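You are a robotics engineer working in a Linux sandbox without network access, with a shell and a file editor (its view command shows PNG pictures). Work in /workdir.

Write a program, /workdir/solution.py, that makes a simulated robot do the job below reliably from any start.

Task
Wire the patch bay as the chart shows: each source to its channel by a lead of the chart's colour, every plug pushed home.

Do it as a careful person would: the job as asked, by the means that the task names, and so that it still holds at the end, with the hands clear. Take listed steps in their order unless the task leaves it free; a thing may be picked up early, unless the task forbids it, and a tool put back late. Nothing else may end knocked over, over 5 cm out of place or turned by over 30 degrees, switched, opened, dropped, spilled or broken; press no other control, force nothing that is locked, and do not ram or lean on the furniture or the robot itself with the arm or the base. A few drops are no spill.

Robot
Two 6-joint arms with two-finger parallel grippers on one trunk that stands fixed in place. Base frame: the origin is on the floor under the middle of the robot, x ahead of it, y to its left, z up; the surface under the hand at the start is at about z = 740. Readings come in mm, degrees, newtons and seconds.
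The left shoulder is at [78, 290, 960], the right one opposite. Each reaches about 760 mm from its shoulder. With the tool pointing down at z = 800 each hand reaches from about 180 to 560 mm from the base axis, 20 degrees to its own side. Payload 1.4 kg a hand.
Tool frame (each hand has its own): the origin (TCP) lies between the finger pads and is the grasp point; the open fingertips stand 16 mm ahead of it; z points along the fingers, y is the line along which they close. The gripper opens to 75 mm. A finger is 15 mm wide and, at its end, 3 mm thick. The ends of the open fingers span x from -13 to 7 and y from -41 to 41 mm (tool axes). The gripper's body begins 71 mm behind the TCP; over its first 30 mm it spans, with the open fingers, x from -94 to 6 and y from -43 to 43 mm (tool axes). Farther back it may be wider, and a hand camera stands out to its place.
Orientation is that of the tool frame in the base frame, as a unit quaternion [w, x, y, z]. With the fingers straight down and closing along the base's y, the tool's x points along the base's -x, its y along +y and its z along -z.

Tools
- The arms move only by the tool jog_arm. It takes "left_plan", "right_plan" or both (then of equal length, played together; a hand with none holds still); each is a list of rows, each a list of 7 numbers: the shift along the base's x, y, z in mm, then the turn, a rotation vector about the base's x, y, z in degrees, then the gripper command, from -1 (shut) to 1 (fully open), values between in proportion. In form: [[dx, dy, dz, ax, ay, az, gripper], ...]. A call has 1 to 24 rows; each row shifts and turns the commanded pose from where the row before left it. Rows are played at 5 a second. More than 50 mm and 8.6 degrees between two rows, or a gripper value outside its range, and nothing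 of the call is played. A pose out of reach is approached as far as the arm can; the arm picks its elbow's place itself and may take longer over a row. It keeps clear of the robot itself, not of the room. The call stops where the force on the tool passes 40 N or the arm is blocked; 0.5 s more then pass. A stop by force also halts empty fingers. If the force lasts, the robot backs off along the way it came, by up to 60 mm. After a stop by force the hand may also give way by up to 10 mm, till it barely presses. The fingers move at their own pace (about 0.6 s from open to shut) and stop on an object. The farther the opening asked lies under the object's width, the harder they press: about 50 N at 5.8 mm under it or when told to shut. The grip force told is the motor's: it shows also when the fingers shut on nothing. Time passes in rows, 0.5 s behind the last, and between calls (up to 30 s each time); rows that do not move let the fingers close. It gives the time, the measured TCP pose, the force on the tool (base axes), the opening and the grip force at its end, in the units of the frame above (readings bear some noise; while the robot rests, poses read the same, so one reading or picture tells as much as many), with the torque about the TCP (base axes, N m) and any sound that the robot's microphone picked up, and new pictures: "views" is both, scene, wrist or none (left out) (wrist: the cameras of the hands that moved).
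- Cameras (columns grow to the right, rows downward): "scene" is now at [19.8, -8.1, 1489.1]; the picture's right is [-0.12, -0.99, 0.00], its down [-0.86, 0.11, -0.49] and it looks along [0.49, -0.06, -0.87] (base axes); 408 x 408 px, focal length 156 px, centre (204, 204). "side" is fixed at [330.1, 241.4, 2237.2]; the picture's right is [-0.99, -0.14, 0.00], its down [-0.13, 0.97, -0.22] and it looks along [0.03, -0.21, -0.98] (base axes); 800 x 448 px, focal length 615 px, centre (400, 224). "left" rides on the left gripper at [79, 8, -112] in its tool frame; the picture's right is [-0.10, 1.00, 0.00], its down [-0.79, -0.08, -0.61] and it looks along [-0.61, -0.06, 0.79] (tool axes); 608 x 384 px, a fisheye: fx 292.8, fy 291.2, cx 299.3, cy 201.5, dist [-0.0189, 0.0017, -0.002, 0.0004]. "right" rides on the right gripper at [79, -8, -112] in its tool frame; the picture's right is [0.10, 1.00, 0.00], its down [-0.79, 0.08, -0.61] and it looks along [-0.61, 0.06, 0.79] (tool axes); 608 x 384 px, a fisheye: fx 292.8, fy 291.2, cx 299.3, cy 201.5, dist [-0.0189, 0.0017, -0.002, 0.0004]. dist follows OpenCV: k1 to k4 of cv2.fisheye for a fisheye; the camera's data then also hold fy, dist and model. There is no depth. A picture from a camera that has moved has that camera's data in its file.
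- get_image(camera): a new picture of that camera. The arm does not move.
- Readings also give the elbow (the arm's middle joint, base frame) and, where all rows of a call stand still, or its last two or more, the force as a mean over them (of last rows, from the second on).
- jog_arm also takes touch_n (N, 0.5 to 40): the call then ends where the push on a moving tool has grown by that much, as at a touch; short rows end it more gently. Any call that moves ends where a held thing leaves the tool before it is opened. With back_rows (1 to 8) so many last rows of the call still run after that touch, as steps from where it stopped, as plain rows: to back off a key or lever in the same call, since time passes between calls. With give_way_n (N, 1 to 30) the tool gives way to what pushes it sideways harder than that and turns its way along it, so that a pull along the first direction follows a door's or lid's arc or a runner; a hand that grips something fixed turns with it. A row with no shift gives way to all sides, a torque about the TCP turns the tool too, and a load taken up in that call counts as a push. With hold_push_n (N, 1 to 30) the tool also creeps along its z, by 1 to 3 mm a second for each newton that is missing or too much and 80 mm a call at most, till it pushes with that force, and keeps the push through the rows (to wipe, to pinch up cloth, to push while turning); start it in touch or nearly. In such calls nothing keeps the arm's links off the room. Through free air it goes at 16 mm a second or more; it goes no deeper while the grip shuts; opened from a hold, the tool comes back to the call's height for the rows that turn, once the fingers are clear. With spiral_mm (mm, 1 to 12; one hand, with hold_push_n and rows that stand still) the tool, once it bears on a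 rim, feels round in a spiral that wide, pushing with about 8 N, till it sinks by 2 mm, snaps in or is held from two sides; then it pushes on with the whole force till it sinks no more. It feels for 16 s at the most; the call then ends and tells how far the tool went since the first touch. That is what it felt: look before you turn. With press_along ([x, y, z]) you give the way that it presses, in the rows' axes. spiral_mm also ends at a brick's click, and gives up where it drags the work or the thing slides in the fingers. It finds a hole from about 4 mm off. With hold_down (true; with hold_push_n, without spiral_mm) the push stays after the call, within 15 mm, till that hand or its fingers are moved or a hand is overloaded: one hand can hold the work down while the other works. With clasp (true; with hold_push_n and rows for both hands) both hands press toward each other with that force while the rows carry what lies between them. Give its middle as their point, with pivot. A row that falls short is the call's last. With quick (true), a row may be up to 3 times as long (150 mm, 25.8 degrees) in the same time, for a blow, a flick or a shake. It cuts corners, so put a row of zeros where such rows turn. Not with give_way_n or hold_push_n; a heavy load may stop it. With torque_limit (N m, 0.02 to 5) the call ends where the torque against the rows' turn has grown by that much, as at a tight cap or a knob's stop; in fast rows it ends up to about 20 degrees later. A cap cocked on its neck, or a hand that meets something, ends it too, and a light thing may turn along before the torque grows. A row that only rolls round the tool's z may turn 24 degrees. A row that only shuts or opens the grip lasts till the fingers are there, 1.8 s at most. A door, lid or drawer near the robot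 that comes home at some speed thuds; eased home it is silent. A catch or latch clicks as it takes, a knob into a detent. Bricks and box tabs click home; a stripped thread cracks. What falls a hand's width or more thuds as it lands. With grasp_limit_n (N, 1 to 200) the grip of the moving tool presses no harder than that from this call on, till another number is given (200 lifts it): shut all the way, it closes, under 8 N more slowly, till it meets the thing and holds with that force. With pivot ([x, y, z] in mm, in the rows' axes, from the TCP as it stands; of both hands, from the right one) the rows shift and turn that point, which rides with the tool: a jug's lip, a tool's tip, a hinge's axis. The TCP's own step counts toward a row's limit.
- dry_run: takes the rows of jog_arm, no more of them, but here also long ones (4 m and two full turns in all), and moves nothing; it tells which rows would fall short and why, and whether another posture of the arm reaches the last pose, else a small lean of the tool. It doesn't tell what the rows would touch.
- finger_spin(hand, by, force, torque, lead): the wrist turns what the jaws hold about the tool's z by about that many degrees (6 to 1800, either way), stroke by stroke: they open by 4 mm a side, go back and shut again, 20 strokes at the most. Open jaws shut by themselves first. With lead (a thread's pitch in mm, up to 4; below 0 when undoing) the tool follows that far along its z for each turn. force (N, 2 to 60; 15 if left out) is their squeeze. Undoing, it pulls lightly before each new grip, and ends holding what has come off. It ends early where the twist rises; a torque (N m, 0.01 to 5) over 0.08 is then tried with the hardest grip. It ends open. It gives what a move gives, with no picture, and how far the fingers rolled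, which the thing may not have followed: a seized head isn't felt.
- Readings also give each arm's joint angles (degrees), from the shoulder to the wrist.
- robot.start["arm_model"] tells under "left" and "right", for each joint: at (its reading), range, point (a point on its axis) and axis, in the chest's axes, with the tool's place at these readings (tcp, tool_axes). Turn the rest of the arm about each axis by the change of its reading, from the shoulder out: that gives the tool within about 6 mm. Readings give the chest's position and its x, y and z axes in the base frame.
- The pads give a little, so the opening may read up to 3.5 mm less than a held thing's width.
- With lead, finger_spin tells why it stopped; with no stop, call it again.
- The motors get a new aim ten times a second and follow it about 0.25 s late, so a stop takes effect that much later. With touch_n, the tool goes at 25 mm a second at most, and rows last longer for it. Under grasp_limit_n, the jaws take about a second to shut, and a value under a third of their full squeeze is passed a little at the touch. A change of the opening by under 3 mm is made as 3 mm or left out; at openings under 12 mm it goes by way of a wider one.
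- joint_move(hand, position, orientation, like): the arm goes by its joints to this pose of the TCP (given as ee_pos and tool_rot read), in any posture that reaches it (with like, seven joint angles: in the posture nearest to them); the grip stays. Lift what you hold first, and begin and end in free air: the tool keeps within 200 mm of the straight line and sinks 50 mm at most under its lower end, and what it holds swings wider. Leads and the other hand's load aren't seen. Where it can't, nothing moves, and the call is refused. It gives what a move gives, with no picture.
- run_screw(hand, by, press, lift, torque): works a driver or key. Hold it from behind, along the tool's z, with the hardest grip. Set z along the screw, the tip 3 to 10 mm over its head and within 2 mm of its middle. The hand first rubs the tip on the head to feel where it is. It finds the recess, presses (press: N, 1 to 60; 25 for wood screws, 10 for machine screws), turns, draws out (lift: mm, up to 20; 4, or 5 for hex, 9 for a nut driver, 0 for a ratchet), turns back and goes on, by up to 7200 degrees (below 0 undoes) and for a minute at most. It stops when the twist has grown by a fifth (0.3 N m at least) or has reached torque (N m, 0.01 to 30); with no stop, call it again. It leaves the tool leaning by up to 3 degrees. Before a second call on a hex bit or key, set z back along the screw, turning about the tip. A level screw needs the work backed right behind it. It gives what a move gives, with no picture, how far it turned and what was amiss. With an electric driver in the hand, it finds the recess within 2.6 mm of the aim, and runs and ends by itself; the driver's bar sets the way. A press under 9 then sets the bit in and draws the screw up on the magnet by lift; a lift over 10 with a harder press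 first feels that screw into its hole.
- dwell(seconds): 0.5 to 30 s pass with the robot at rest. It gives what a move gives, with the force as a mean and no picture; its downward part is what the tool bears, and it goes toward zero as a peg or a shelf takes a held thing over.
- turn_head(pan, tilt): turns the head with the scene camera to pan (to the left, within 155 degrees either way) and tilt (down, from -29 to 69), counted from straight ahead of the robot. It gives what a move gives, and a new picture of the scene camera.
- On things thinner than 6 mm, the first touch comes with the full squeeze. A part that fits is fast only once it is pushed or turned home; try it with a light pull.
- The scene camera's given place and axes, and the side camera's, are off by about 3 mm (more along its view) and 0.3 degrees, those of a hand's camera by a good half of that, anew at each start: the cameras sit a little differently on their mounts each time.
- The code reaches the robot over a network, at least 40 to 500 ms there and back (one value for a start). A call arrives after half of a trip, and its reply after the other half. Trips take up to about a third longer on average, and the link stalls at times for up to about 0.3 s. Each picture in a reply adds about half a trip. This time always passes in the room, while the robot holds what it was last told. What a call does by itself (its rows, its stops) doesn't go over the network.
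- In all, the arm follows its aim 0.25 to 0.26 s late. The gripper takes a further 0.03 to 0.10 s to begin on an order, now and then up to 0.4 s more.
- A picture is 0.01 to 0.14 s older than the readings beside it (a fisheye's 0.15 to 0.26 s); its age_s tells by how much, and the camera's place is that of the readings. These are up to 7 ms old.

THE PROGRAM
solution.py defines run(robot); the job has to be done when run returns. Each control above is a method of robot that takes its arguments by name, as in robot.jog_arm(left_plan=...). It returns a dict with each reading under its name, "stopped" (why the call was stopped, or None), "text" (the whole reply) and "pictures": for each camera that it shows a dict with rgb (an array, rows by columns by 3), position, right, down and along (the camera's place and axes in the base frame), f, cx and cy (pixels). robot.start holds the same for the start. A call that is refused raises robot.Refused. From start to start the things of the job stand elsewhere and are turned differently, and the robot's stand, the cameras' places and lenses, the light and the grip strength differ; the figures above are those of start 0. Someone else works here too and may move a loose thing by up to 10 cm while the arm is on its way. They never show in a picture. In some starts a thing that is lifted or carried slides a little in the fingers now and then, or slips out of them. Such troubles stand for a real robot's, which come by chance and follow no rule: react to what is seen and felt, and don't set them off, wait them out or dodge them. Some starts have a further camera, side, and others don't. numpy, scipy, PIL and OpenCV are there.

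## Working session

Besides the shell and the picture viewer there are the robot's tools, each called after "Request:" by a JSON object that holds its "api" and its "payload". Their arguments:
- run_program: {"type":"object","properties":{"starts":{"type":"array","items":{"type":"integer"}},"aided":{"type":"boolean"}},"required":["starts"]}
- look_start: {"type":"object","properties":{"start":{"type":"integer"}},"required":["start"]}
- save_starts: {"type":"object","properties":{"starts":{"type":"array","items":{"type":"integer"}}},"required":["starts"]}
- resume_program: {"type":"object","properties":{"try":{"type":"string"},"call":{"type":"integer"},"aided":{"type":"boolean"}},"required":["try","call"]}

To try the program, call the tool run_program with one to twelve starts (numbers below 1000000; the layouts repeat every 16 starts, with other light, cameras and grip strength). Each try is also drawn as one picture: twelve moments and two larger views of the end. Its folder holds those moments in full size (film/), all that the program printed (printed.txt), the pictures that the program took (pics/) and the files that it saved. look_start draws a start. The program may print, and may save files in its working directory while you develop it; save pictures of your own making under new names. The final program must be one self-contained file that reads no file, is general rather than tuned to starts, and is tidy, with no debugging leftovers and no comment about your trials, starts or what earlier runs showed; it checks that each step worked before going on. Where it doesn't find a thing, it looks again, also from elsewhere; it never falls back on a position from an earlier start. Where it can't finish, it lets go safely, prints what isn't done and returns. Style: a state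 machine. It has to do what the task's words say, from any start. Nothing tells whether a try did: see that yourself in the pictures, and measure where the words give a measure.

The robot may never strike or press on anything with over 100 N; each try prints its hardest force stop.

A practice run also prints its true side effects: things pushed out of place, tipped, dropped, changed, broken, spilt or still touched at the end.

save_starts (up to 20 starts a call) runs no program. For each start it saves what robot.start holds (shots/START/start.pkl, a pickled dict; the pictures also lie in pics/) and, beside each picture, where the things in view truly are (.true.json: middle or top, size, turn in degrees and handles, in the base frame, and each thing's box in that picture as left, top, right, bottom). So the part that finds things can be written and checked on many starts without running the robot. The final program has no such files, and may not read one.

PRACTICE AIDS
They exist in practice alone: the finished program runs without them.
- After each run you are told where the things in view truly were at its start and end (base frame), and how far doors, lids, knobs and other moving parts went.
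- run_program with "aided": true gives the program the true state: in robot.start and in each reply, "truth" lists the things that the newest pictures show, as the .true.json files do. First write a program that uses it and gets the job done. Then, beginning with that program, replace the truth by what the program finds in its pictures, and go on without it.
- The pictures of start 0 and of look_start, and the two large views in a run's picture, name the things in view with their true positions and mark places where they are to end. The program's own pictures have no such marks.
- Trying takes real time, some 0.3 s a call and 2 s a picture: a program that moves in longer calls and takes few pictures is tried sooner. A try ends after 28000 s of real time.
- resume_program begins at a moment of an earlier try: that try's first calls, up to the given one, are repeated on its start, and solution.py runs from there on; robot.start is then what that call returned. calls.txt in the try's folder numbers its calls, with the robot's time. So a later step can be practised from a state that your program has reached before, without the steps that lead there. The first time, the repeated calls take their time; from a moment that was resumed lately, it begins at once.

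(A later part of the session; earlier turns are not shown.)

```bash
cd /workdir && ls runs | tail -8; ls runs/016_start0 | head -20; grep -v RECOVER runs/016_start0/out.txt | uniq | sed -n 1,120p | cut -c1-220
```

```text
014_start3
014_start4
014_start6
014_start7
014_start9
015_start11
016_start0
016_start3
calls.txt
film
film.png
log.pkl
out.txt
pics
printed.txt
solution.py
[0 0s] STATE find_bay_state
[1 3s]   l travel/step_aside/travel/move [ 300.7  481.2 1008.3] [15.4 14.7 -0.1] lag [-0.4  0.6 -0.7 -0.7 -0.8 -0.8] F [-2.2, -3.3, -2.2] w 75.1   
[2 6s]   r find_bay/look_from/travel/move [ 343.1 -130.1  934.7] [ 0.  36.   0.1] lag [ 0.4 -0.8  0.4 -0.6  0.6 -0.7] F [3.14, 1.39, 0.87] w 0.0 PIC  
[3 9s]   r calibrate/look_from/travel/move [ 403.6 -184.8  872.8] [ 4.3 42.6 -0.2] lag [-0.3  0.6  0.5 -0.5 -0.5 -0.4] F [-0.29, 1.0, 2.15] w 0.0 PIC  
[4 13s]   r calibrate/look_from/travel/move [ 332.1 -237.6  935.2] [43.2 45.2 12.3] lag [-0.1  0.8 -1.2  0.9 -0.5 -0.4] F [-3.43, 2.42, -1.25] w 0.0 PIC  
[5 17s]   r calibrate/look_from/travel/move [332.4 -85.1 983.4] [-25.1  30.3 -12.1] lag [ 0.4  1.1 -1.3  0.9  0.8  0.6] F [-2.24, -4.56, -2.1] w 0.0 PIC  
[6 21s]   r calibrate/look_from/travel/move [410.3  29.1 875.7] [ 1.4 43.1 -0.1] lag [-0.5  1.3  0.3 -0.4 -0.6 -0.5] F [-1.01, 1.05, 1.7] w 0.0 PIC  
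[7 25s]   r travel/step_aside/travel/move [ 299.  -479.6 1007.5] [-15.4  14.9   0. ] lag [-0.5  1.3 -1.6  1.3 -0.8 -0.9] F [-2.1, 2.9, -2.9] w 0.0   
[8 29s]   l calibrate/look_from/travel/move [340.4 155.3 936.3] [-47.6  45.3 -12.4] lag [ 0.6  0.6  0.9 -1.  -0.6  0.6] F [0.18, 1.45, 1.83] w 0.0 PIC  
[9 32s]   l calibrate/look_from/travel/move [333.8 197.3 921. ] [-54.6  54.6   8.3] lag [-0.2 -0.5  0.8 -0.9 -0.7 -0.6] F [2.88, -1.41, 0.84] w 0.0 PIC  
[10 35s]   l calibrate/look_from/travel/move [351.  119.1 978.9] [-19.6  28.8  12.4] lag [ 0.4  0.6 -1.1  0.9  0.6  0.7] F [-2.2, 3.78, -2.29] w 0.0 PIC  
[11 38s]   l calibrate/look_from/travel/move [409.1  56.7 876. ] [-13.   43.2   0.1] lag [ 0.4  0.7  1.  -1.   0.7  0.6] F [0.18, 0.39, 2.1] w 0.0 PIC  
[11 38s] STATE read_chart_state
[12 42s]   l travel/step_aside/travel/move [ 299.7  480.5 1008.3] [15.5 14.8 -0.1] lag [-0.4  0.9 -1.   0.9 -0.7 -0.9] F [-2.8, -2.6, -3.1] w 0.0   
[13 46s]   r chart_views/look_from/travel/move [ 436.6 -100.  1132.5] [ 0.  52.2  0.1] lag [-0.3  1.  -1.1 -0.5 -0.3 -0.5] F [-3.8, -2.4, -3.74] w 0.0 PIC  
[14 49s]   r chart_views/look_from/travel/move [ 466.9 -155.9 1106.6] [15.2 55.4 -0.1] lag [-0.5  1.  -1.9 -0.1 -0.7 -0.5] F [-3.61, -0.33, -3.36] w 0.0 PIC  
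[14 49s] CHART [Wire(source=0, channel=10, colour='red'), Wire(source=1, channel=12, colour='red'), Wire(source=2, channel=9, colour='red'), Wire(source=3, channel=14, colour='blue'), Wire(source=4, channel=11, colour='b
[14 49s] STATE search_state
[15 53s]   r survey/look_from/travel/move [ 379.  -163.5  926.7] [ -0.3 -10.   -0.1] lag [-0.5  1.5 -1.4  0.9 -0.7  0.4] F [-6.01, -1.49, -1.51] w 0.0 PIC  
[15 53s] LEADS b(359,7,114)/(323,-9,114) y(445,-375,97)/(405,-379,97) r(327,-286,103)/(288,-296,102) b(518,-385,100)/(559,-385,103)
[16 57s]   r survey/look_from/travel/move [ 344.8 -401.2  925.7] [  0.2 -10.3   0. ] lag [-0.5  1.3 -1.4  0.8  0.6 -0.5] F [-4.67, 2.2, -1.17] w 0.0 PIC  
[16 57s] LEADS b(359,7,114)/(323,-9,114) y(445,-375,97)/(405,-379,97) b(518,-385,100)/(559,-385,103) r(325,-279,102)/(285,-287,101)
[17 60s]   r survey/look_from/travel/move [ 457.9 -427.8  940. ] [-0.  -0.   0.3] lag [ 0.4  1.8 -1.7  0.8 -0.4  0.5] F [-8.06, 1.59, -2.42] w 0.0 PIC  
[17 60s] LEADS b(359,7,114)/(323,-9,114) b(518,-385,100)/(559,-385,103) r(325,-279,102)/(285,-287,101) y(398,-382,98)/(437,-376,98)
[18 64s]   r survey/look_from/travel/move [ 505.9 -438.4  965.8] [ 0.1 19.1  0. ] lag [-0.6 -1.6  0.5 -0.8 -0.9 -0.5] F [6.91, -1.31, 1.89] w 0.0 PIC  
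[18 64s] LEADS b(359,7,114)/(323,-9,114) r(325,-279,102)/(285,-287,101) y(398,-382,98)/(437,-376,98) b(507,-381,88)/(546,-383,88) r(603,-423,85)/(643,-425,85)
[19 67s]   r travel/step_aside/travel/move [ 298.2 -479.7 1009.5] [-14.6  14.8  -0.1] lag [-0.4 -0.9  0.6  0.7  0.6 -0.3] F [3.7, -2.2, 2.6] w 0.0   
[20 72s]   l survey/look_from/travel/move [353.1  26.1 938.5] [-0.1 -0.2  0.1] lag [ 0.3  1.4 -1.3  0.7 -0.6  0.5] F [-4.96, 4.93, -1.77] w 0.0 PIC  
[20 72s] LEADS r(325,-279,102)/(285,-287,101) y(398,-382,98)/(437,-376,98) b(507,-381,88)/(546,-383,88) r(603,-423,85)/(643,-425,85) r(502,230,-92)/(542,235,-92) b(330,-9,113)/(367,5,114) y(464,200,-102)/(424,204,-101) b
[21 76s]   l survey/look_from/travel/move [382.5 239.7 926.1] [  0.5 -10.3   0.4] lag [-0.2  1.1 -0.9  0.5  0.4 -0.8] F [-5.65, 0.73, -1.54] w 0.0 PIC  
[21 76s] LEADS r(325,-279,102)/(285,-287,101) y(398,-382,98)/(437,-376,98) b(507,-381,88)/(546,-383,88) r(603,-423,85)/(643,-425,85) r(502,230,-92)/(542,235,-92) b(330,-9,113)/(367,5,114) y(464,200,-102)/(424,204,-101) b
[22 80s]   l survey/look_from/travel/move [476.6 248.3 945.7] [-0.2  4.6 -0.4] lag [-0.4  1.1 -0.8  0.5 -0.3 -0.4] F [-7.99, 0.23, -2.77] w 0.0 PIC  
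[22 80s] LEADS r(325,-279,102)/(285,-287,101) y(398,-382,98)/(437,-376,98) b(507,-381,88)/(546,-383,88) r(603,-423,85)/(643,-425,85) b(330,-9,113)/(367,5,114) b(291,203,-101)/(329,195,-100) y(356,561,-82) r(535,244,-78)/
[23 84s]   l survey/look_from/travel/move [544.5 240.8 972.6] [-0.1 19.9 -0.1] lag [-0.4  1.4 -1.3  0.8 -0.5 -0.5] F [-8.69, 0.55, -3.56] w 0.0 PIC  
[23 84s] LEADS r(325,-279,102)/(285,-287,101) y(398,-382,98)/(437,-376,98) b(507,-381,88)/(546,-383,88) r(603,-423,85)/(643,-425,85) b(330,-9,113)/(367,5,114) b(291,203,-101)/(329,195,-100) y(356,561,-82) r(535,244,-78)/
[23 84s] STATE plan_state
[23 84s] MOVE L8 right blue  from (-143,71,116) grip (42.0, 0, 0) cost 0.0 land (-125,103,88) cpu 1.2
[23 84s] STATE pick_state
[24 90s]   l travel/step_aside/travel/move [ 297.9  479.9 1007.4] [15.4 14.5 -0.3] lag [-0.2  1.  -1.4  0.8 -0.6 -0.7] F [-2.6, -2.8, -3.2] w 0.0   
[25 94s]   r pick_state/pick/travel/move [ 316.6 -183.3  938.3] [66.7 31.3  0.8] lag [ 19.1  42.7 -13.1 -18.  -17.5 -29.3] F [-3.6, -1.0, -1.3] w 28.1   
[26 97s]   r pick_state/pick/travel/move [330.6 -14.1 799.5] [113.5  41.8  -0.1] lag [ 0.2  1.1  0.4 -0.3 -0.9 -0.7] F [0.12, -0.19, 1.76] w 28.1 PIC  
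[27 100s]   r _run_code/pick_state/pick/settle [325.7 -17.5 770. ] [112.4  42.5   0.1] lag [ 0.4  1.2  0.3 -0.4  1.2  0.6] F [1.1, -1.1, 2.2] w 28.1   
[28 101s]   r _run_code/pick_state/pick/move [324.7 -19.7 758. ] [110.1  42.    2.3] lag [-0.5  2.4 -0.9 -2.   1.4 -0.1] F [-6.0, -3.3, 8.1] w 27.8   
[29 102s]   r _run_module_as_main/_run_code/pick_state/pick [325.5 -19.2 758.5] [110.4  41.6   1.9] lag [-0.2  0.2  0.1 -0.3  0.  -0.1] F [1.0, -1.2, 3.9] w 27.8   
[30 104s]   r _run_code/pick_state/pick/grip [328.1 -18.6 758.6] [110.9  41.7   1. ] lag [-0.1  0.1  0.1 -0.1  0.   0.1] F [-0.93, -0.62, 1.22] w 12.4   
[31 105s]   r _run_code/pick_state/pick/move [329.2 -18.9 792.5] [111.9  41.7   0.4] lag [-0.4 -1.6 -0.7  0.8 -0.8 -0.7] F [0.6, 1.2, -3.1] w 12.4   
[31 105s] PICKED blue [330.3  -9.8 746.9] 113 (42.0, 0, 0) w 12.4 [ 0.  0. -0.] pitch 0.0 yaw 0.0 q 0.00
[31 105s] STATE carry_state
[32 109s]   r _run_code/carry_state/carry/move [ 403.7  -24.2 1110.9] [46.2 53.6 -0.5] lag [ 15.1  18.8 -19.3  -1.4   5.6   2.8] F [-3.1, -3.7, -3.3] w 12.4   
[33 112s]   r _run_code/carry_state/carry/move [ 385.2  109.  1096.2] [51.5 53.7  0. ] lag [ 0.2  1.  -1.3 -1.  -0.7 -0.6] F [-3.88, -5.27, -3.93] w 12.4   
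[34 116s]   r _run_code/carry_state/lay/move [375.5 -53.2 967.2] [29.  48.3 -0.5] lag [-20.8  -3.9  21.3  -7.9   7.7  11.2] F [3.2, 3.6, 0.1] w 12.4   
[35 119s]   r _run_code/carry_state/lay/move [ 368.9 -218.2  881.6] [-4.  41.4 -0.8] lag [-0.8  0.9  0.3 -1.1  0.3  0.3] F [-0.63, 0.78, 1.72] w 12.4 PIC  
[35 119s] STATE enter_state
[36 122s]   r _run_code/enter_state/enter/move [ 370.1 -218.9  781.5] [-0.6 38.5 -0.3] lag [-0.6  1.   0.5 -1.7 -0.5 -0.6] F [0.4, 1.4, 2.9] w 12.4   
[37 125s]   r _run_code/enter_state/enter/settle [ 388.3 -219.   781.7] [-0.7 39.4 -0.1] lag [-0.6  1.  -1.3  1.  -0.6 -0.7] F [-3.67, 0.24, 1.47] w 12.4 PIC  
[37 125s] TIP 16 [-14.1   0.6  -7.2] held [ 0.3 -0.   0. ] pitch 1.2 yaw -0.6 q 0.74 dir [ 4.7 -3.5] bay [473.3 -90.2 794. ] -4.0
[38 128s]   r _run_code/enter_state/enter/settle [ 397.2 -217.3  787.2] [-3.3 41.3 -0. ] lag [-0.6  1.1 -1.2  0.8 -0.6 -0.6] F [-3.93, -0.01, 1.16] w 12.4 PIC  
[38 128s] TIP 16 [-4.8 -0.3  0.8] held [ 0.3 -0.   0.2] pitch 1.5 yaw -0.6 q 0.77 dir [0.1 0.4] bay [473.2 -89.9 794.2] -4.0
[39 130s]   r _run_module_as_main/_run_code/enter_state/enter [ 406.6 -218.7  786.8] [-3.3 41.2 -0. ] lag [-0.5  1.  -1.2  0.7 -0.5 -0.6] F [-3.7, -0.6, 1.9] w 12.4   
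[40 132s]   r _run_code/enter_state/enter/press [ 412.4 -216.5  784.4] [-2.6 40.3  0.7] lag [-0.9  0.  -2.7 -5.7  1.2 -0.6] F [-6.2, 0.6, -1.11] w 12.4 PIC  
[40 132s] TIP 16 [14.9  0.2 -0.1] held [ 1.8  0.1 -0.2] pitch 2.0 yaw -0.8 q 0.76 dir [-0.   1.1] bay [469.1 -87.5 791.8] -3.4
[40 132s] STATE seat_state
[41 137s]   l seat_state/seat/hold_bay/move [ 517.8 -111.8  891.8] [-68.2  39.4  -0.2] lag [ 0.5  0.   1.6 -0.3  0.5  0.6] F [-7.2, 5.7, -1.1] w 0.0   
[42 139s]   l seat_state/seat/hold_bay/move [ 518.4 -114.6  858.7] [-68.1  40.9   0.2] lag [ 0.4  0.   0.7 -0.8 -0.6  0.4] F [6.2, -3.6, 2.2] w 0.0   
[43 141s]   l seat_state/seat/hold_bay/press [ 513.4 -118.4  851.1] [-67.2  41.1  -2.4] lag [-0.2  9.1  5.8 13.3  3.7 -0.4] F [-0.2, -0.3, 20.9] w 0.0   
[44 145s]   r _run_code/seat_state/seat/press [ 423.8 -217.1  785.7] [-2.9 40.1  0.6] lag [ -1.3  -1.3  -3.1 -17.5   3.2  -0.6] F [-10.7, 2.79, 0.11] w 12.4 PIC  
[44 145s] TIP 16 [23.9  0.1 -0.1] held [1.7 0.1 0. ] pitch 2.2 yaw -0.9 q 0.77 dir [-0.8  0.3] bay [471.1 -87.9 793. ] -3.3
[45 150s]   r _run_code/seat_state/seat/press [ 429.1 -217.5  786.5] [-3.1 39.2  0.5] lag [ -1.8  -1.4  -5.5 -24.1   4.4  -0.8] F [-17.52, 2.29, 0.31] w 12.4 PIC  
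[45 150s] TIP 16 [27.   0.1 -0. ] held [0.9 0.1 0.4] pitch 3.4 yaw -0.9 q 0.78 dir [-1.   0.4] bay [472.5 -88.4 794.1] -3.4
[46 154s]   r _run_code/seat_state/seat/press [ 435.6 -217.5  786.9] [-3.3 38.6  0.6] lag [ -1.9  -2.2  -5.8 -26.8   5.1  -0.8] F [-18.48, 2.41, -1.98] w 12.4 PIC  
[46 154s] TIP 16 [31.5  0.4 -0.2] held [0.1 0.1 0.7] pitch 3.9 yaw -0.3 q 0.80 dir [-0.4  0. ] bay [473.7 -88.1 794.3] -3.5
[47 157s]   r _run_code/seat_state/seat/press [ 435.5 -219.5  785.4] [-2.1 38.4  0.1] lag [ -2.   -1.7  -7.9 -25.7   6.1  -0.4] F [-0.1, 2.1, -1.5] w 12.4 PIC stopped in row 11 (right hand): the arm was blocked; the comm
[47 157s] PRINT SEAT: the right arm: stopped in row 11 (right hand): the arm was blocked; the commanded pose is now the measured one
[47 157s] STATE recover_state
[48 159s]   r _run_module_as_main/_run_code/recover_state/relax [ 434.1 -219.7  784.8] [-2.5 38.3 -0.1] lag [-0.1  0.  -0.1 -0.1 -0.2 -0.1] F [0.01, 0.76, -1.21] w 12.4   
[49 160s]   r _run_module_as_main/_run_code/recover_state/relax [ 434.6 -219.5  785.1] [-2.1 38.3 -0.1] lag [ 0.  0. -0.  0.  0.  0.] F [-1.2, 0.4, -0.8] w 12.4   
[50 161s]   l _run_code/recover_state/let_go_bay/relax [ 564.1 -158.9  922.3] [-67.1  55.9   4.4] lag [ 0.2 -7.6 22.6  1.6  1.1 -0.4] F [-4.7, 4.3, -0.1] w 0.0   
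[51 162s]   l _run_code/recover_state/let_go_bay/relax [ 565.3 -159.9  926.9] [-66.9  56.4   4.9] lag [-0.   0.   0.4  0.3  0.1 -0.3] F [-2.8, 1.7, 1.0] w 0.0   
[52 167s]   l _run_code/recover_state/let_go_bay/move [297.9 473.7 999.6] [15.5 14.6 -2.5] lag [-0.1  1.4 -3.5  1.9  0.4 -1. ] F [-2.2, -3.0, -2.8] w 0.0   
[53 169s]   r _run_code/recover_state/release/grip [ 434.6 -219.5  785.1] [-1.6 38.3 -0.3] lag [ 0.   0.  -0.   0.   0.   0.1] F [-0.88, 0.01, -0.77] w 23.2   
[54 171s]   r _run_code/recover_state/release/move [ 420.  -221.3  858.6] [-1.8 39.4 -0.9] lag [ 0.7 -1.1 -0.8  1.4  0.5  1.2] F [0.18, -1.05, -3.16] w 23.2 PIC  
[54 171s] STATE check_state
[55 174s]   r _run_code/check_state/travel/move [ 376.1 -219.3  887.2] [-3.9 42.6 -0.7] lag [ 0.7  0.7  1.  -0.5  0.4  0.9] F [0.11, -0.95, 2.24] w 23.2 PIC  
[55 174s] DEPTH 16 30.710308091686954
[55 174s] STATE plan_state
[56 178s]   r survey/look_from/travel/move [344.4  17.8 944. ] [ 0.   1.1 -0.2] lag [ 0.6  1.4 -0.2  0.3 -1.5  0.9] F [-5.32, -6.27, -2.49] w 0.0 PIC  
[56 178s] LEADS r(325,-279,102)/(285,-287,101) y(398,-382,98)/(437,-376,98) b(507,-381,88)/(546,-383,88) r(603,-423,85)/(643,-425,85) y(356,561,-82) r(535,244,-78)/(496,238,-78) y(420,208,-94)/(459,205,-93) y(696,207,-75
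[56 178s] MATE L8 True expected [-125.  103.] ['(-75,-56,84)']
[56 178s] STATE plan_state
[56 178s] MOVE L6 left blue  from (-158,286,-98) grip (42.0, 0, 0) cost 0.2 land (-125,191,88) cpu 0.8
[56 178s] STATE pick_state
[57 184s]   r travel/step_aside/travel/move [ 303.8 -483.6 1013.3] [-15.2  15.6  -0.4] lag [-0.6  0.5  0.1  0.7 -0.8 -0.8] F [-1.7, 2.7, -2.4] w 0.0   
[58 187s]   l pick_state/pick/travel/move [308.4 295.7 925.9] [-60.4  31.4  -4.3] lag [ 13.6  30.4   3.3 -16.9 -11.1 -35.1] F [-0.4, 0.4, 1.9] w 28.1   
[59 190s]   l pick_state/pick/travel/move [326.9 204.8 789.8] [-102.6   41.4   -0.8] lag [-0.8 -0.8  0.7  0.5 -1.2 -1.7] F [-0.01, 0.13, 1.98] w 28.1 PIC  
[60 193s]   l _run_code/pick_state/pick/settle [322.4 207.3 757.8] [-99.5  41.7  -2.4] lag [-1.5 -0.8  0.5  1.   0.5 -0.8] F [0.6, -0.2, 2.6] w 28.1   
[61 194s]   l _run_code/pick_state/pick/move [319.6 205.9 756.3] [-99.3  44.4  -2.8] lag [-0.4  1.5  0.6 -2.7  0.5 -3.1] F [-2.9, 4.5, 15.4] w 27.5   
[62 195s]   l _run_module_as_main/_run_code/pick_state/pick [320.7 206.6 756.1] [-98.6  44.2  -3.1] lag [-0.1  0.1  0.1 -0.1  0.1 -0.9] F [-2.2, 3.9, 8.5] w 27.8   
[63 197s]   l _run_code/pick_state/pick/grip [328.1 205.2 755.5] [-99.   43.9  -1.3] lag [-0.3  0.   0.4  0.7  0.1 -0.8] F [-1.74, 3.04, 7.21] w 12.4   
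[64 198s]   l _run_code/pick_state/pick/move [324.4 210.5 786.3] [-100.8   41.9   -1.6] lag [-0.8 -2.8 -0.7  1.8  0.4 -2. ] F [-0.1, 0.0, -3.1] w 12.4   
[64 198s] PICKED blue [327.3 205.7 746.8] -102 (42.0, 0, 0) w 12.4 [ 0.  0. -0.] pitch 0.0 yaw 0.0 q 0.00
[64 198s] STATE carry_state
[65 202s]   l _run_code/carry_state/carry/move [ 356.6  245.5 1065.3] [-32.5  52.5  -0.9] lag [ 27.4  15.2 -14.7  -7.4  24.7  18.1] F [0.0, 2.5, -1.9] w 12.4   
[66 206s]   l _run_code/carry_state/carry/move [ 403.9  122.5 1090.1] [-27.4  54.1  -2.1] lag [ 0.2  0.9 -1.7  0.1  0.5 -1.5] F [-0.62, 0.72, 0.69] w 12.4   
[67 212s]   l _run_code/carry_state/lay/move [ 370.4 -133.4  875.4] [-3.7 41.5 -1.1] lag [ 0.1  1.  -2.8  3.   1.4  0.3] F [-2.7, 7.42, -1.02] w 12.4 PIC  
[67 212s] STATE enter_state
[68 214s]   l _run_code/enter_state/enter/move [ 384.9 -142.3  784.2] [-3.  40.7 -2.6] lag [-0.6  0.5 -0.1  1.   0.1 -1.2] F [-0.9, 0.3, 2.2] w 12.4   
[69 217s]   l _run_code/enter_state/enter/settle [ 396.9 -139.4  781.2] [-3.1 39.8 -1.7] lag [-0.7  0.8 -2.2  2.8  0.2 -1.3] F [-4.12, 6.9, 1.07] w 12.4 PIC  
[69 217s] TIP 14 [-12.6  -6.7 -11.6] held [ 0.3 -1.7 -1.2] pitch -0.2 yaw 0.0 q 0.72 dir [-2.8 -4.2] bay [472.7 -93.5 793.6] -1.5
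[70 220s]   l _run_code/enter_state/enter/settle [ 402.  -138.4  784.9] [-1.7 41.5 -1.7] lag [-0.7  0.8 -2.1  2.8  0.1 -1. ] F [-3.96, 6.5, 0.82] w 12.4 PIC  
[70 220s] TIP 14 [-7.7 -4.9 -6.2] held [ 0.2 -1.7 -1.1] pitch -0.1 yaw -0.1 q 0.72 dir [-0.8 -1.2] bay [473.1 -92.9 794.1] -1.3
[71 223s]   l _run_code/enter_state/enter/settle [ 403.2 -135.6  785.3] [-1.2 42.3 -0.8] lag [-0.8  0.7 -1.9  2.4 -0.1 -1.4] F [-4.3, 7.1, 0.76] w 12.4 PIC  
[71 223s] TIP 14 [-7.6 -2.  -5.5] held [-0.6 -1.7 -0.9] pitch -0.2 yaw 0.0 q 0.72 dir [ 0.  -0.7] bay [473.3 -92.2 795.1] -1.2
[72 226s]   l _run_code/enter_state/enter/settle [ 407.3 -138.3  788.4] [-1.2 42.9 -1.6] lag [-0.7  0.5 -2.3  2.7 -0.  -1.3] F [-3.59, 5.23, 0.48] w 12.4 PIC  
[72 226s] TIP 14 [-3.6 -4.4 -1.9] held [-0.7 -1.7 -0.8] pitch -0.3 yaw -0.1 q 0.70 dir [0.1 0.5] bay [473.5 -92.8 795. ] -1.3
[73 229s]   l _run_code/enter_state/enter/settle [ 407.1 -141.1  791.2] [-1.5 42.6 -2.1] lag [-0.7  0.5 -2.   2.5  0.2 -1.3] F [-3.99, 6.48, 0.34] w 12.4 PIC  
[73 229s] TIP 14 [-2.4 -6.7  1.6] held [-0.3 -1.6 -0.9] pitch -0.2 yaw -0.1 q 0.70 dir [-0.3  0.9] bay [472.7 -93.7 793.7] -1.4
[74 230s]   l _run_module_as_main/_run_code/enter_state/enter [ 414.8 -142.5  794.1] [-1.6 43.  -2.6] lag [-0.7  1.  -2.5  3.1  0.2 -1.2] F [-5.2, 6.1, 0.4] w 12.4   
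[75 232s]   l _run_code/enter_state/enter/press [ 415.  -137.2  793.1] [-1.7 42.2 -1.1] lag [-2.9  0.7 -3.4 -4.   3.6 -1.1] F [-12.86, 9.17, 1.76] w 12.4 PIC  
[75 232s] TIP 14 [ 5.5 -8.3  4.8] held [-0.1 -1.7 -1.1] pitch -0.0 yaw 0.1 q 0.69 dir [-0.9  1.2] bay [472.8 -88.3 792.8] -1.1
[76 234s]   l _run_code/enter_state/enter/relax [ 411.4 -142.   792.4] [-2.2 42.  -1.5] lag [-0.5 -0.1  0.2 -0.2  0.5 -0.4] F [-1.5, -1.7, 1.0] w 12.4   
```

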